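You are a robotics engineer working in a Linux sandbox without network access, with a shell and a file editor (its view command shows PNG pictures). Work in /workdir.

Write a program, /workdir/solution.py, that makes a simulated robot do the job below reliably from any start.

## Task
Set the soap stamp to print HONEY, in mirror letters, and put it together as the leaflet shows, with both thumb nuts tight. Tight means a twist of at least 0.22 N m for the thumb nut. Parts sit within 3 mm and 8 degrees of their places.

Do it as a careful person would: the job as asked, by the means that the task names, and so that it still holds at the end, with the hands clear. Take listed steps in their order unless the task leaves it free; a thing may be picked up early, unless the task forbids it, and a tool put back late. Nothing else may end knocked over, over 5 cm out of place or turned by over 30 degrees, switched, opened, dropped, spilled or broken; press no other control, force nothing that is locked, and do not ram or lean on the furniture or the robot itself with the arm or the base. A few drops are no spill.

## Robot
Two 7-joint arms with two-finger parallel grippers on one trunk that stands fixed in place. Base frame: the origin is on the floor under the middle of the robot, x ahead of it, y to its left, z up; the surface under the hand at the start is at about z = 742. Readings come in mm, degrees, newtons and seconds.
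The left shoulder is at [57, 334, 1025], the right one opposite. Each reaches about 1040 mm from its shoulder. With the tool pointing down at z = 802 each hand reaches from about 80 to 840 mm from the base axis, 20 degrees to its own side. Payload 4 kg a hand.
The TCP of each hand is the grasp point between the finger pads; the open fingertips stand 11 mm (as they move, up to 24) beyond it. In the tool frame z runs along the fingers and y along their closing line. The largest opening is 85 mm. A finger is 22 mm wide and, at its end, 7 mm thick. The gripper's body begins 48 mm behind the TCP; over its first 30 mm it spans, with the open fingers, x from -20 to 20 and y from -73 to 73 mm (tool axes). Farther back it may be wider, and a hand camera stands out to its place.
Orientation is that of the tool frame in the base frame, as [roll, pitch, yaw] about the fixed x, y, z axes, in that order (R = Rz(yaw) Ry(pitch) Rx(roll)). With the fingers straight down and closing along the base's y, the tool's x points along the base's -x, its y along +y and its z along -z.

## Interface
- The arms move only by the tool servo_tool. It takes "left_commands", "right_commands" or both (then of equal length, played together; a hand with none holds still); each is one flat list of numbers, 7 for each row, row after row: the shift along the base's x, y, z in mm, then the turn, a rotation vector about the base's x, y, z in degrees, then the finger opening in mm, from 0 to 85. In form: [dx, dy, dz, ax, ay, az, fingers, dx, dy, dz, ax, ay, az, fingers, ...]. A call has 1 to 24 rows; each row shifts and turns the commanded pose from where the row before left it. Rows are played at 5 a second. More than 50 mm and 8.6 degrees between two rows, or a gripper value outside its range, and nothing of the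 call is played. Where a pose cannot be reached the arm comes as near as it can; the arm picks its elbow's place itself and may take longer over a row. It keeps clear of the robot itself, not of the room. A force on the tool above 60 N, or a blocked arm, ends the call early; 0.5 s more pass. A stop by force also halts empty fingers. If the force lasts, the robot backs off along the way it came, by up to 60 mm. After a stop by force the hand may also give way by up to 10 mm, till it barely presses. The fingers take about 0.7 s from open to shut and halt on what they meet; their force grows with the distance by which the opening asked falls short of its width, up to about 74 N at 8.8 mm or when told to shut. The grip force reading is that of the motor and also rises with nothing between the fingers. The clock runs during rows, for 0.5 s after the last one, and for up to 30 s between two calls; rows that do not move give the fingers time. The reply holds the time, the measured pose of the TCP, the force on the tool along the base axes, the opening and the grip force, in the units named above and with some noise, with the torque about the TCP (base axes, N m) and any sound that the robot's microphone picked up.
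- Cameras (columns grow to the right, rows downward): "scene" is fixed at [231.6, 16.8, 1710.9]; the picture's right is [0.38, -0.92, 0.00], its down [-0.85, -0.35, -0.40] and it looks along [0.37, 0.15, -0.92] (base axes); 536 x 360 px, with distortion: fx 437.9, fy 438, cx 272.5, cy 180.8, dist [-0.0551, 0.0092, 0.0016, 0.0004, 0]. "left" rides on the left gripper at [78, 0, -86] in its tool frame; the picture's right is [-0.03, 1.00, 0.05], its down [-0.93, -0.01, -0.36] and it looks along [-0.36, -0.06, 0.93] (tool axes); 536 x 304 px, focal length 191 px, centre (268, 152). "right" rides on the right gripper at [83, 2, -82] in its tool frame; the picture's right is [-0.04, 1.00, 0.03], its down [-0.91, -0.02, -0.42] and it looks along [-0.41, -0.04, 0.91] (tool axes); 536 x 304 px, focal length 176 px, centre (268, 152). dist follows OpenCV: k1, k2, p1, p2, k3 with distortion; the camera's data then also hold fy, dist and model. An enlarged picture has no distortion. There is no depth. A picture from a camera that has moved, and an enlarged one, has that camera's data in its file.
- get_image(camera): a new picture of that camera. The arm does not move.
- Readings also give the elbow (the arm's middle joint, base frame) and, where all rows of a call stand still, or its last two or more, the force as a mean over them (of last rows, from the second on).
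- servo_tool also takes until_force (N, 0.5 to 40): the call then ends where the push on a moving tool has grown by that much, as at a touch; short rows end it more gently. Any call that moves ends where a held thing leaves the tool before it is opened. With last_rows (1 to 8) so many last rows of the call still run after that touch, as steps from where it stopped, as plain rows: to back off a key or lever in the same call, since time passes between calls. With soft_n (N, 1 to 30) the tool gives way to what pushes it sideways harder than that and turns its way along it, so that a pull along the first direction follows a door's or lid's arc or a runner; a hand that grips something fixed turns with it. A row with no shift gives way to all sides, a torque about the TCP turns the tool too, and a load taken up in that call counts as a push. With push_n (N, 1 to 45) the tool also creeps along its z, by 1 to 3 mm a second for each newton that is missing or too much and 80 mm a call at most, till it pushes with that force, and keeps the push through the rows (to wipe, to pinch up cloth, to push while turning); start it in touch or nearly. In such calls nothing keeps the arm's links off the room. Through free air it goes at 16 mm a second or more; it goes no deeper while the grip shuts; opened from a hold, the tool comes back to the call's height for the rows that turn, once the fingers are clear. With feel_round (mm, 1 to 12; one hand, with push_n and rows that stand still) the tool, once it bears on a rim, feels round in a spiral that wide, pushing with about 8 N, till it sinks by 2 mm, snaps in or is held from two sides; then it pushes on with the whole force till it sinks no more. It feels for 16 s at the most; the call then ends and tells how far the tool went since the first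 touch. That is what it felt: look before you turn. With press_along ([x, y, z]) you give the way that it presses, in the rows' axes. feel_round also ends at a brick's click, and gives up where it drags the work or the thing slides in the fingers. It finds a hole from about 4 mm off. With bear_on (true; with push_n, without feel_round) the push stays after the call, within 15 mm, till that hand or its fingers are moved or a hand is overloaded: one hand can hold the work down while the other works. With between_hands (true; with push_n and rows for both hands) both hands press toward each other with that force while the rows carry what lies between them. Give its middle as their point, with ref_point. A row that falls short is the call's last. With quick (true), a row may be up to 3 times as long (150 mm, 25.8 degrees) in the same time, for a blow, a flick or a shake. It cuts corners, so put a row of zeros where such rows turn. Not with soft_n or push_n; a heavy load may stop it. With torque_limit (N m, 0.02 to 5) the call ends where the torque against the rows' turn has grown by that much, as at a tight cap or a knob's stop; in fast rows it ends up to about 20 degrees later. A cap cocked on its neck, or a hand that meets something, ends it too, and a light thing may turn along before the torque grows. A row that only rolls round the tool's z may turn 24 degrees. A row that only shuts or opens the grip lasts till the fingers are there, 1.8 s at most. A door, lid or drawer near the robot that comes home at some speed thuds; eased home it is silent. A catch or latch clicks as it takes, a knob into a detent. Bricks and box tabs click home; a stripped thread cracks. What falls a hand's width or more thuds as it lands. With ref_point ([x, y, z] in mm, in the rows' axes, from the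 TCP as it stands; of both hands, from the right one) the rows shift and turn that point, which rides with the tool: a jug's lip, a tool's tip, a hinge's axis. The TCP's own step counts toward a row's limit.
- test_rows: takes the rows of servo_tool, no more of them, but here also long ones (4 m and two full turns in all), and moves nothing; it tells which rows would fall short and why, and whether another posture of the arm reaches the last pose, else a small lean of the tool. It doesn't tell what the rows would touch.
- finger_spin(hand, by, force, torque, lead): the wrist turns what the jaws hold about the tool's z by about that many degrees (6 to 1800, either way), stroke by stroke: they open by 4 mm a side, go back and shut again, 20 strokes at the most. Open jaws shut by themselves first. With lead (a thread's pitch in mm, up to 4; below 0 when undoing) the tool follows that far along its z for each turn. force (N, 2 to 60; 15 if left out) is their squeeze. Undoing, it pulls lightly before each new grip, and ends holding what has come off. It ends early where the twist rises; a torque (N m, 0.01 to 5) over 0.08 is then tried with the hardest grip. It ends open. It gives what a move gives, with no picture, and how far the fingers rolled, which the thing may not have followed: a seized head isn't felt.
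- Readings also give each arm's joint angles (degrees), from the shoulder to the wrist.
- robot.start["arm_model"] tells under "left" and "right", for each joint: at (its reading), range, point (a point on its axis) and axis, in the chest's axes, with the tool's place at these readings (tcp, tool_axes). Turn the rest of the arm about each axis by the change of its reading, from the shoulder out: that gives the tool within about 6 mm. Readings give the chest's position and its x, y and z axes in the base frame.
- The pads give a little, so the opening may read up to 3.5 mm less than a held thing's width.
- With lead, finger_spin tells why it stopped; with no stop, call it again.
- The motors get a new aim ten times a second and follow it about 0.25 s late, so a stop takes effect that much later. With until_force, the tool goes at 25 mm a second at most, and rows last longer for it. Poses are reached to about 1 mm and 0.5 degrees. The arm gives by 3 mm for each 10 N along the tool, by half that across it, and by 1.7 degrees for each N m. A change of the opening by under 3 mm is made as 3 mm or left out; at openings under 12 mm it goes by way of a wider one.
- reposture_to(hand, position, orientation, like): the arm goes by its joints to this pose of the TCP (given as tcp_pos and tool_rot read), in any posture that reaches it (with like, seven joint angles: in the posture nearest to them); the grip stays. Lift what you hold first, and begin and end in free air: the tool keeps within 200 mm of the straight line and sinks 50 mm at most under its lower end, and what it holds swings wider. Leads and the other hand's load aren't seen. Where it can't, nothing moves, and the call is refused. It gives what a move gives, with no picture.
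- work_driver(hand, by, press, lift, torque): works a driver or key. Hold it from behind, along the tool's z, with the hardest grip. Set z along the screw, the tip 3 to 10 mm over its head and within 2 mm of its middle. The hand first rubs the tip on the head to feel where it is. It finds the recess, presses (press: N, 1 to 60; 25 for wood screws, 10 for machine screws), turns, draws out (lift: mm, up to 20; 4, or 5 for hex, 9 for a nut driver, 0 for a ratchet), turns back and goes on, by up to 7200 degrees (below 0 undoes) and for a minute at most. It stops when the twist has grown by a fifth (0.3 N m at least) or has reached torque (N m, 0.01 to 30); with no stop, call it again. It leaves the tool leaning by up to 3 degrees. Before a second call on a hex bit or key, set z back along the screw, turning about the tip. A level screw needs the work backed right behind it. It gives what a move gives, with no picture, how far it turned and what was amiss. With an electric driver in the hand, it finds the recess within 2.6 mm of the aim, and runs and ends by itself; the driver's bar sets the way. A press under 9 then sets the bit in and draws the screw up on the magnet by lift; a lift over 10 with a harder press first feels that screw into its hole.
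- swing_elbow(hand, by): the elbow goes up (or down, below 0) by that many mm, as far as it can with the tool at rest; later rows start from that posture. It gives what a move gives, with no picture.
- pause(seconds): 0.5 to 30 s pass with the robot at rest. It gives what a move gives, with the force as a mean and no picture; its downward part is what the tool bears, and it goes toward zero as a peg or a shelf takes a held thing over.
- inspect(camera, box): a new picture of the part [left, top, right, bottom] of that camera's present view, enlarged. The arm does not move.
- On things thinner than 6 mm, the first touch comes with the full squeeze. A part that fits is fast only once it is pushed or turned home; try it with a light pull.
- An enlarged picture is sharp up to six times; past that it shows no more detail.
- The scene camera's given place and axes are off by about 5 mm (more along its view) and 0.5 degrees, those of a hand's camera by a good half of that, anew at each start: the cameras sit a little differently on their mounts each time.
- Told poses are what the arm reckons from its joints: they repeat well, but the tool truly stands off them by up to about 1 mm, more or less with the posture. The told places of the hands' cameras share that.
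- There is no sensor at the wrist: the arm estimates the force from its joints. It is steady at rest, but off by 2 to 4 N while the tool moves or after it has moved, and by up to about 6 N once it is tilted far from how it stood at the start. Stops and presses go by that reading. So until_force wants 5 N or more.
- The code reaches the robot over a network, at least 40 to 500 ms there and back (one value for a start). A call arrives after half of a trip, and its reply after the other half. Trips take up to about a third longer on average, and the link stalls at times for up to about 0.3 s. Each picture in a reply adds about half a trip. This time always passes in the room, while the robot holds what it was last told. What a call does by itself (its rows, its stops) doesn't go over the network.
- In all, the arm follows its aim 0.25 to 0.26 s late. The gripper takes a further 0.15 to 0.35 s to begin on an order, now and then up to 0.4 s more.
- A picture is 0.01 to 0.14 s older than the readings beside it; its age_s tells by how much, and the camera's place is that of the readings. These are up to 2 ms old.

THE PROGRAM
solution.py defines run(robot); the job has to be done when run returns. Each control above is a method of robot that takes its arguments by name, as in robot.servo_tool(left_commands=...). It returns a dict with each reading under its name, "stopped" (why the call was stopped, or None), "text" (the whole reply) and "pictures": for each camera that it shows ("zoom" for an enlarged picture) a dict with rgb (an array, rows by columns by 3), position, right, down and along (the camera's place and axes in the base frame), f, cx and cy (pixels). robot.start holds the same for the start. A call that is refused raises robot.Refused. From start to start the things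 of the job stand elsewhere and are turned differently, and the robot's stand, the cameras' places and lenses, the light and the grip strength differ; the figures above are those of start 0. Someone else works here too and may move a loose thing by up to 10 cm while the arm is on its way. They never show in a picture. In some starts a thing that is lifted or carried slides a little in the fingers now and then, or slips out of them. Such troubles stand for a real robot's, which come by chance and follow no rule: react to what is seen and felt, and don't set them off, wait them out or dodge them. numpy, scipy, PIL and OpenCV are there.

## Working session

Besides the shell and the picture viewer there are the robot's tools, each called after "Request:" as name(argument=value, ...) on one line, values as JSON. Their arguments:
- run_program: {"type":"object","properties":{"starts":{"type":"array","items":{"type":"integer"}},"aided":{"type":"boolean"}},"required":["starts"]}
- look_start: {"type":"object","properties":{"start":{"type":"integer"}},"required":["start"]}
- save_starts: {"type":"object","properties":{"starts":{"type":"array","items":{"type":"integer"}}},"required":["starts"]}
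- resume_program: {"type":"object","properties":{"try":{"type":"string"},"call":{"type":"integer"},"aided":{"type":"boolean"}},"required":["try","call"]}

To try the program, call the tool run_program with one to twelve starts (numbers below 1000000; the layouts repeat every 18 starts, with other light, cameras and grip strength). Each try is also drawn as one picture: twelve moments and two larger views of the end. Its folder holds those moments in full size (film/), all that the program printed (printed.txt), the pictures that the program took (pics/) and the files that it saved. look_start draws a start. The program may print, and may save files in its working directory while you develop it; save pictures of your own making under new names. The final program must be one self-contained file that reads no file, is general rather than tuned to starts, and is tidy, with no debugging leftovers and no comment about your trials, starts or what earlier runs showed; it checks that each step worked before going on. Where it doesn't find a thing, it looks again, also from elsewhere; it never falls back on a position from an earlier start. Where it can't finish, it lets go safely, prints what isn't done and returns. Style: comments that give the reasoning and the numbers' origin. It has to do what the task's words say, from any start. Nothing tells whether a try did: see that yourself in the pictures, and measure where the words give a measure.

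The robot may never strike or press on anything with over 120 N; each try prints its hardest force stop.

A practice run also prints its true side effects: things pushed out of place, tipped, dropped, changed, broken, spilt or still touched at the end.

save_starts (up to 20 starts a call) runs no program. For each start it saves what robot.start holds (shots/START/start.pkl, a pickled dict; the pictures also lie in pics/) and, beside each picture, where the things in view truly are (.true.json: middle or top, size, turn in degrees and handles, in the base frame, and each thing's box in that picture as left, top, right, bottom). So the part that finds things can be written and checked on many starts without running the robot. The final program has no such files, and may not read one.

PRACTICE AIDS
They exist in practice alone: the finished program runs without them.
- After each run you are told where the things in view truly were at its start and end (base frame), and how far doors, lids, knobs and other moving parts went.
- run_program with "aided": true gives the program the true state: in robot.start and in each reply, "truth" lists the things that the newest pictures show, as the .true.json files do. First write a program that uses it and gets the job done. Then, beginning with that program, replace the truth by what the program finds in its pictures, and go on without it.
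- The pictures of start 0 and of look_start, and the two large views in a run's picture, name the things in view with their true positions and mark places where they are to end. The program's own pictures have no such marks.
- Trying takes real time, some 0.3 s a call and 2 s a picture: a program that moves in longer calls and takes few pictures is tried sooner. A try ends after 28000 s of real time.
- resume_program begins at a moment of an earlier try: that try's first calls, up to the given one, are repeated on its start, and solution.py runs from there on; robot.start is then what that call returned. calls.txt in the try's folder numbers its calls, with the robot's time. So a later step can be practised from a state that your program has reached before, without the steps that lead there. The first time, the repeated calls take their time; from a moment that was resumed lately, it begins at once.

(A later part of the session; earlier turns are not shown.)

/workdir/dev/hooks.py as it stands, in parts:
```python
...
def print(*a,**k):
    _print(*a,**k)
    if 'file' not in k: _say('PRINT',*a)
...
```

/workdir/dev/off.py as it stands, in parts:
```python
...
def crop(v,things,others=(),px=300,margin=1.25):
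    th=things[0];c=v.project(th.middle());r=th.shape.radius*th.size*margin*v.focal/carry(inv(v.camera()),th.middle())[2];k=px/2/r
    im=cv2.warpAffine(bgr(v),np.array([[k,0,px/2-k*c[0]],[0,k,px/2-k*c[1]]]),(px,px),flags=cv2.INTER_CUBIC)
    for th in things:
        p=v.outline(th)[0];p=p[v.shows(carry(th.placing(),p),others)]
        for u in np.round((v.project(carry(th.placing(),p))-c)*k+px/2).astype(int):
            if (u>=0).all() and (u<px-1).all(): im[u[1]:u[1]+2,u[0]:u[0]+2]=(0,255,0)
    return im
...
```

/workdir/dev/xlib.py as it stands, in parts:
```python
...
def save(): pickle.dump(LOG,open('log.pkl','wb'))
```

```bash
cd /workdir && python - <<'E'
import glob
from PIL import Image, ImageDraw
im=Image.new('RGB',(6*320,6*260)); d=ImageDraw.Draw(im)
for r,s in enumerate((107,109,111)):
    for k,f in enumerate(sorted(glob.glob(f'runs/052_start{s}/film/*.png'))):
        a=Image.open(f).convert('RGB'); w,h=a.size
        a=a.crop((int(w*.3),int(h*.25),int(w*.72),int(h*.76))).resize((320,260),Image.LANCZOS)
        x,y=(k%6)*320,(2*r+k//6)*260
        im.paste(a,(x,y)); d.text((x+3,y+3),f'{s} '+f.split('/')[-1],fill=(255,255,0))
im.save('/tmp/film052.png')
E
```

```text
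(no output)
```

View /tmp/film052.png

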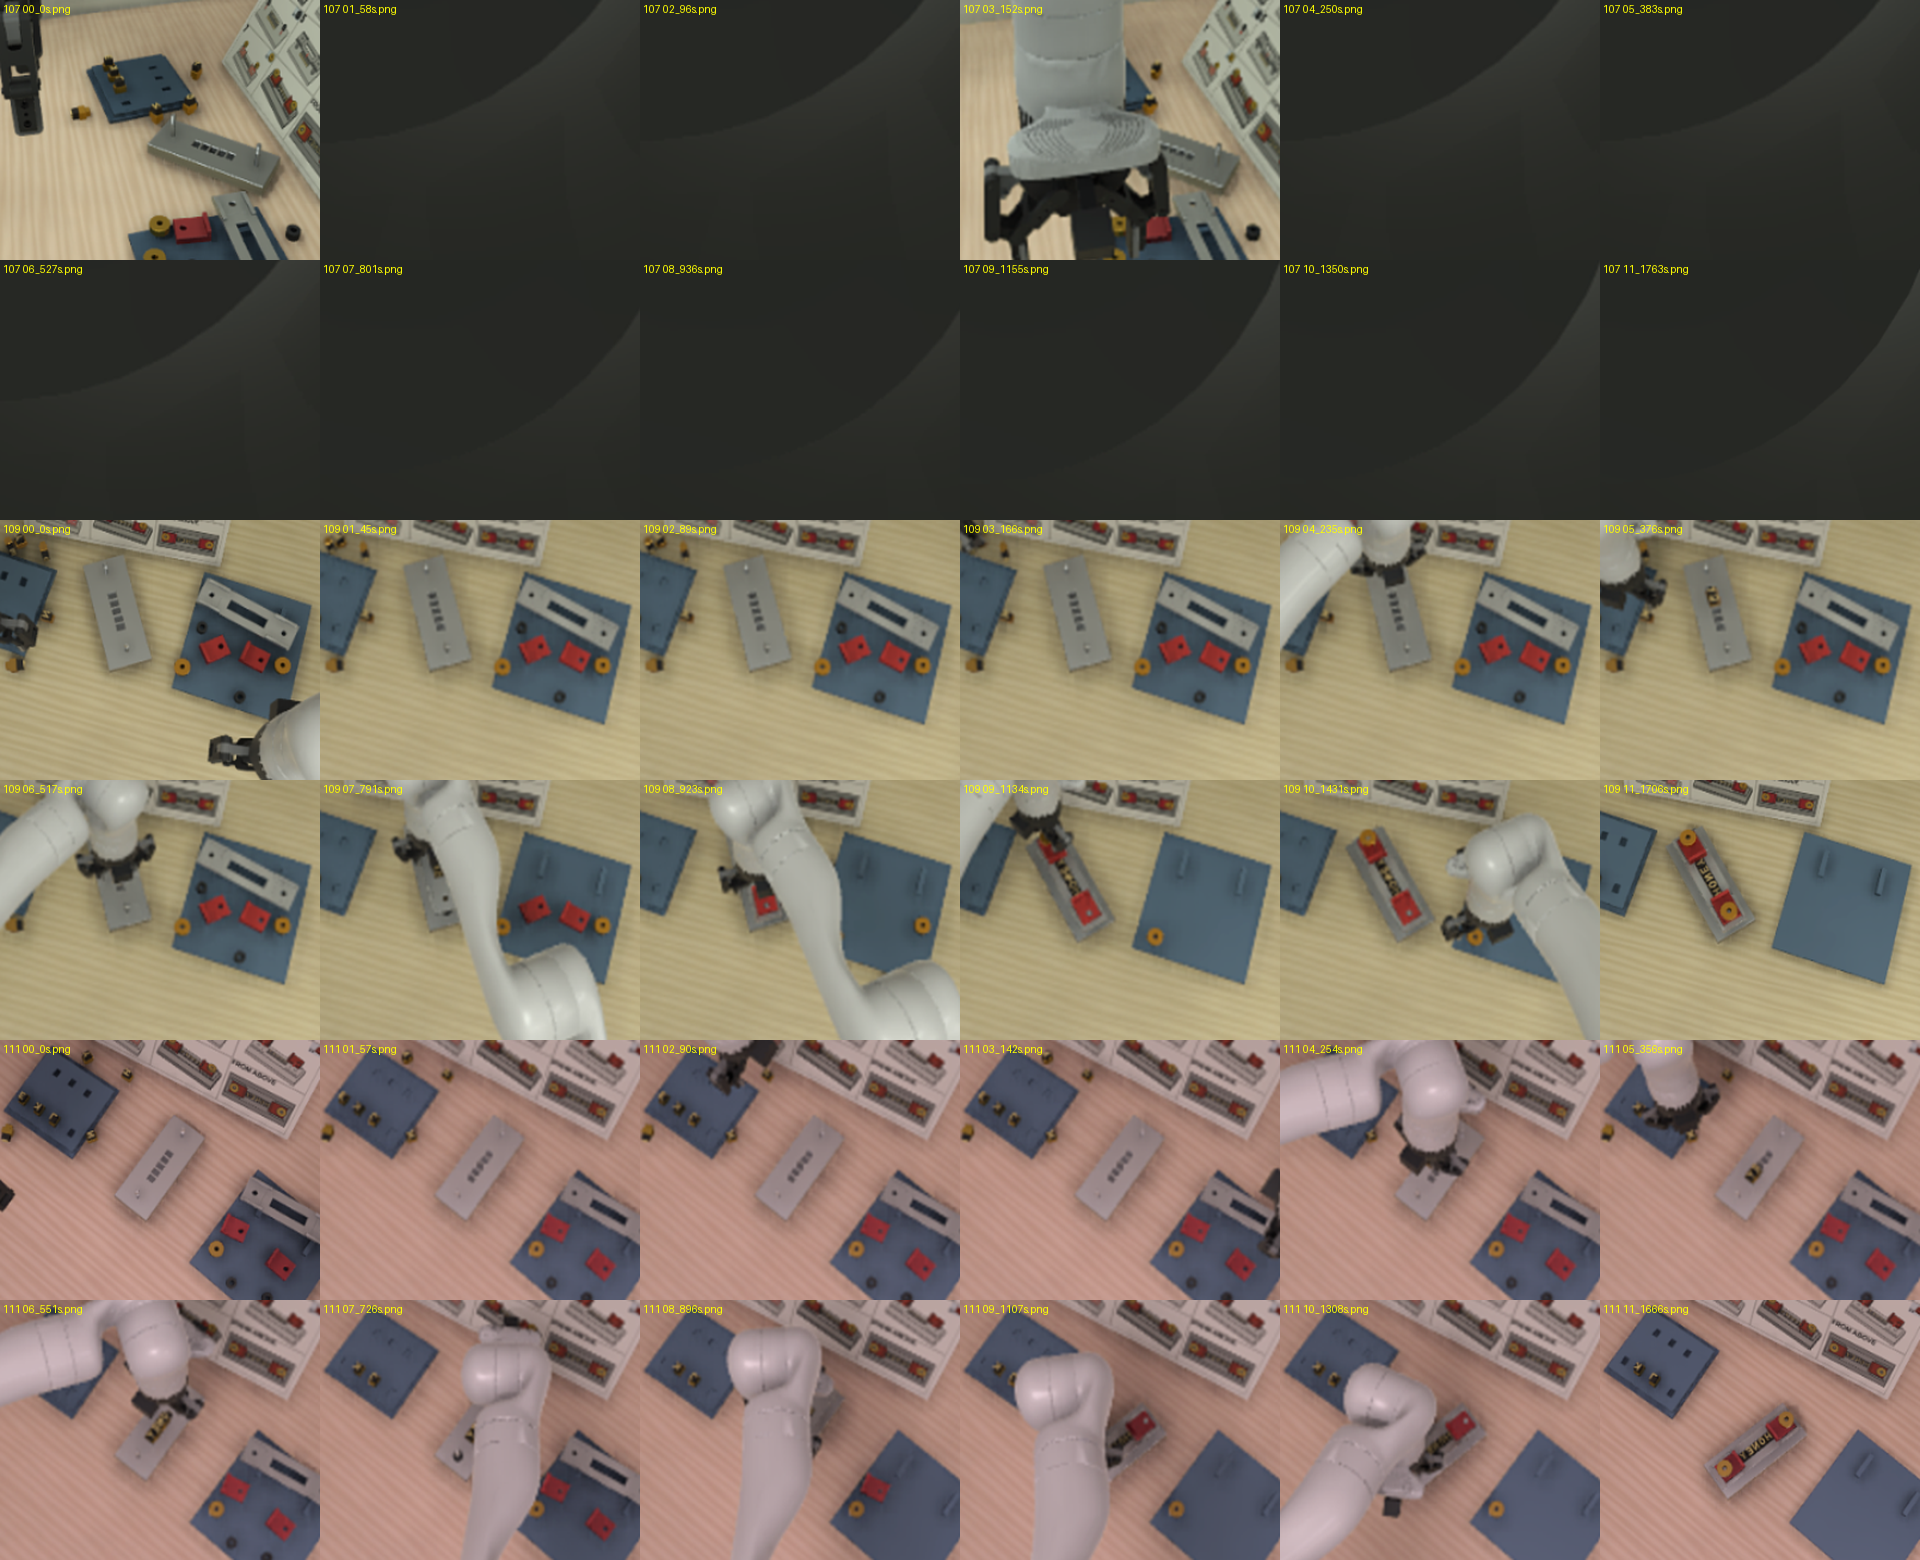

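```bash
cd /workdir && cmp solution.py keep/solution_049.py && echo same && grep -nE "^(UPRIGHT_REACH|MAX_DRAG|MAX_SWIVEL|STUD_X)|MAX_DRAG, MAX_SWIVEL|STUD_X.*=|draw_base_nearer" solution.py | head; python - <<'E'
import numpy as np, importlib.util, glob, os
from PIL import Image, ImageDraw
sp=importlib.util.spec_from_file_location('s','solution.py'); m=importlib.util.module_from_spec(sp); sp.loader.exec_module(m)
S={106:((585,59,-157),(585,59,-157)),107:((719,187,-41),(682,193,-55)),108:((576,135,-91),(575,135,-91)),109:((670,16,23),(646,26,38)),110:((552,1,17),(552,1,16)),111:((664,-10,-1),(625,-27,-17))}
for s,ps in S.items():
    o=[]
    for x,y,a in ps:
        u=np.array([np.cos(np.radians(a)),np.sin(np.radians(a))])
        o.append(max(min(np.linalg.norm(np.array([x,y])+k*m.STUD_X*u-sh) for sh in ([57,334],[57,-334])) for k in (-1,1))-m.UPRIGHT_REACH)
    print(s,'excess over upright reach, start/end',np.round(o))
fs=sorted(glob.glob('runs/052_start107/pics/*.png'),key=lambda f:int(os.path.basename(f).split('_')[0]))
calls=[l.split() for l in open('runs/052_start107/calls.txt')]
ins=[c for c in calls if c[3] in('inspect',)]
z=[f for f in fs if 'zoom' in f]
print(len(ins),len(z))
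sel=[(c,f) for c,f in zip(ins,z) if 560<float(c[1])<960]
print(len(sel))
sel=sel[::max(1,len(sel)//48+ (len(sel)%48>0))][:48]
W,H=320,182
im=Image.new('RGB',(W*6,H*8)); d=ImageDraw.Draw(im)
for k,(c,f) in enumerate(sel):
    a=Image.open(f).convert('RGB'); a.thumbnail((W,H)); x,y=k%6*W,k//6*H
    im.paste(a,(x,y)); d.text((x+3,y+3),f'{c[1]}s {os.path.basename(f)}',fill=(255,255,0))
im.save('/tmp/sp107.png')
E
```

```text
same
158:STUD_X, STUD_TOP, STUD_WIDTH, POCKET_PITCH, BASE_TOP = 74, 60, 7.8, 15, 20
1414:UPRIGHT_REACH = 700  # how far out from its shoulder an upright hand can work on a nut and rise from it
1415:MAX_DRAG, MAX_SWIVEL = 44, 16  # the base has to end within 50 mm and 30 degrees of how it stood
1585:    def draw_base_nearer(self):
1717:            self.draw_base_nearer()
106 excess over upright reach, start/end [-55. -55.]
107 excess over upright reach, start/end [44. -3.]
108 excess over upright reach, start/end [-115. -116.]
109 excess over upright reach, start/end [40. -2.]
110 excess over upright reach, start/end [-54. -53.]
111 excess over upright reach, start/end [54. -0.]
559 559
99
```

View /tmp/sp107.png

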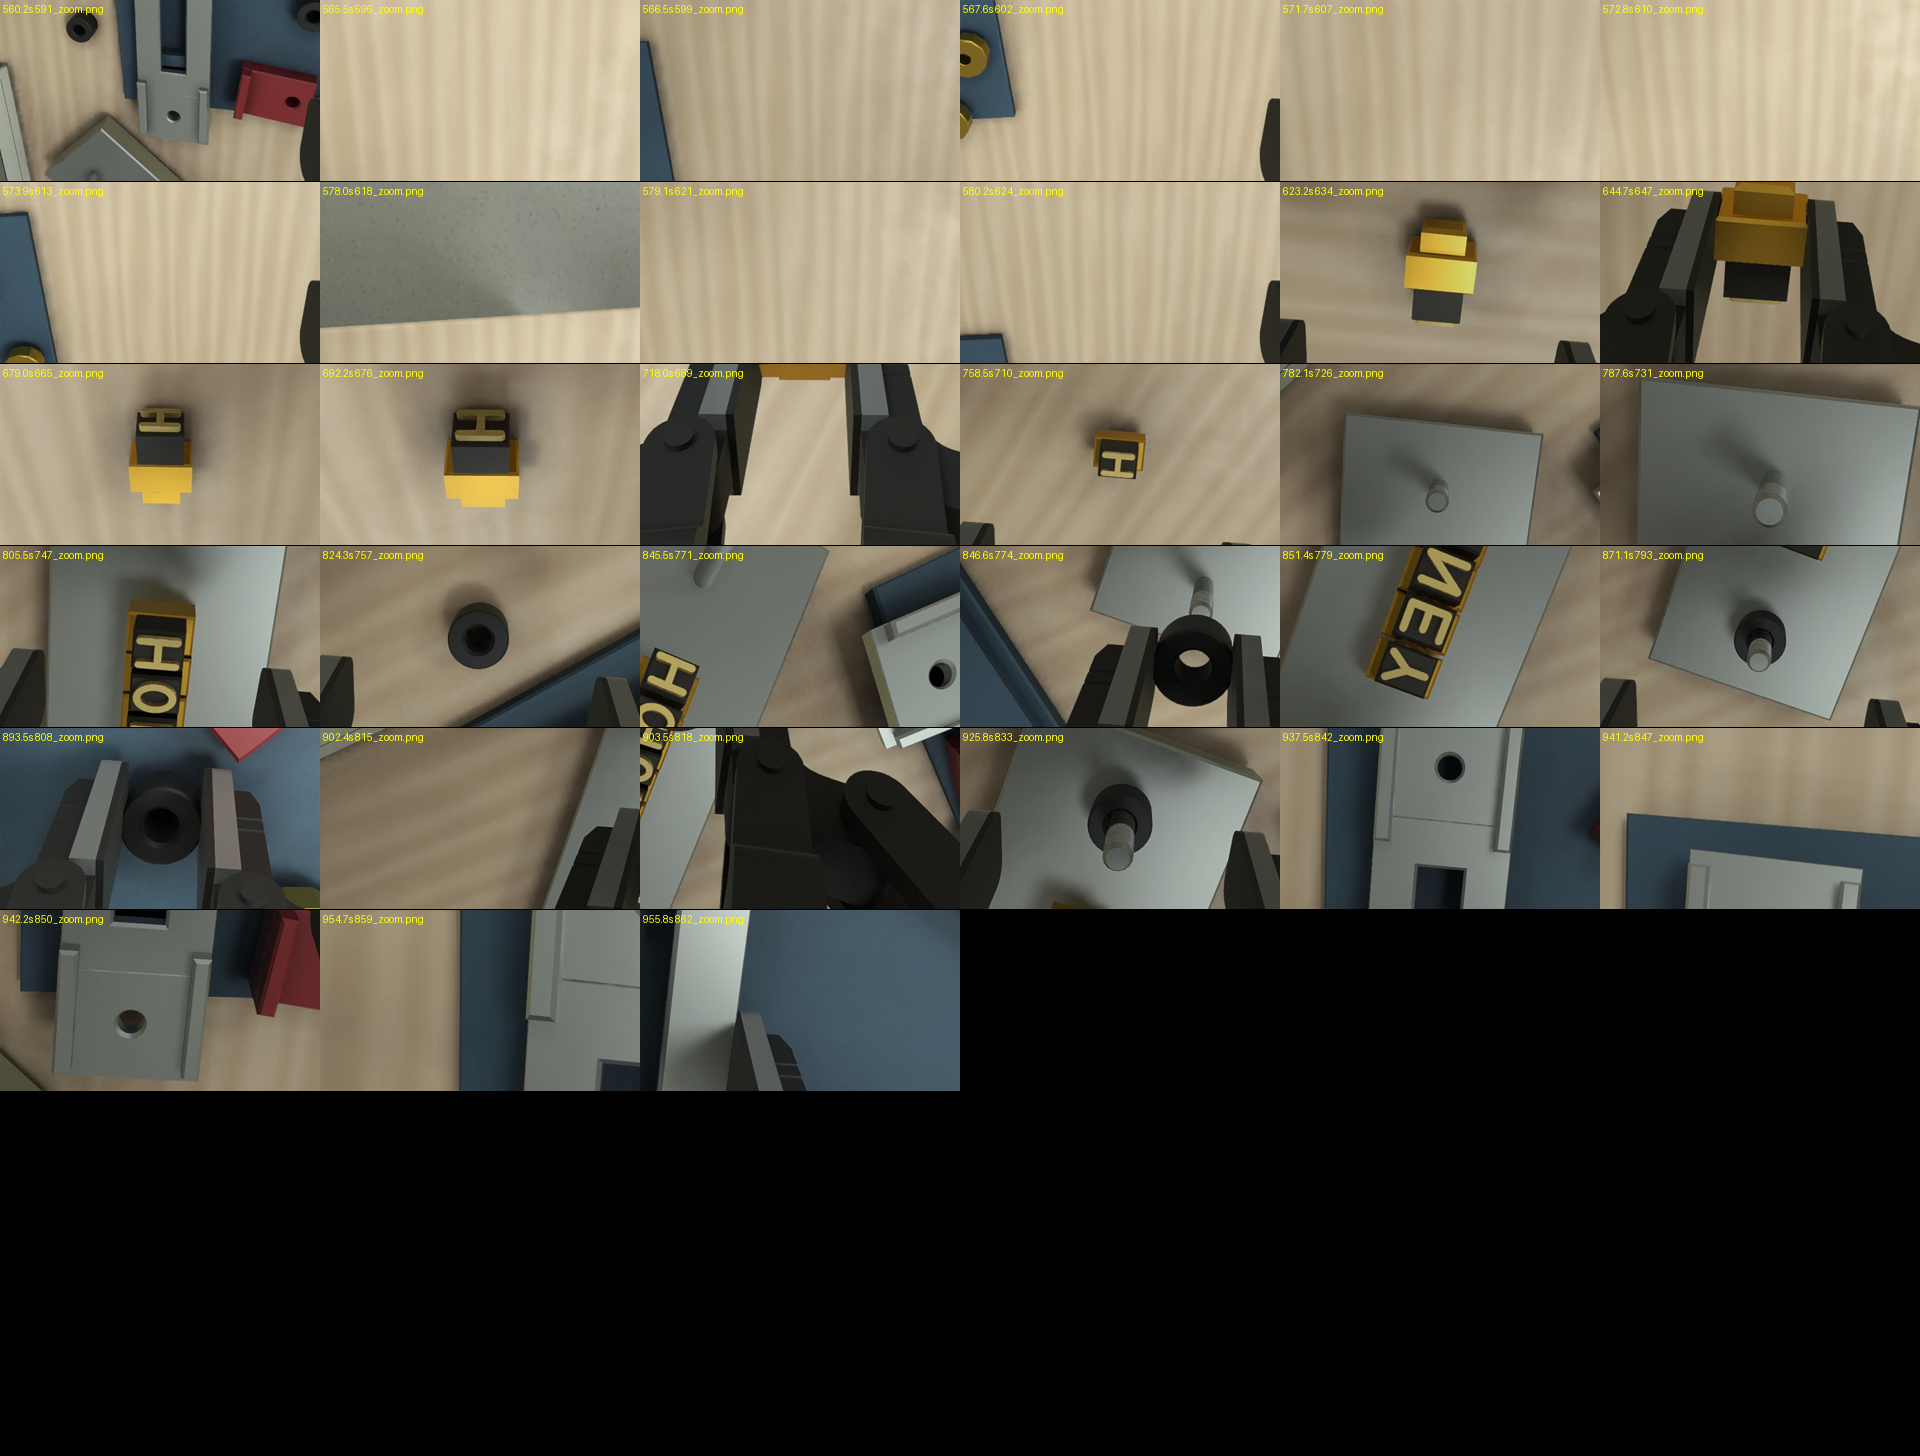

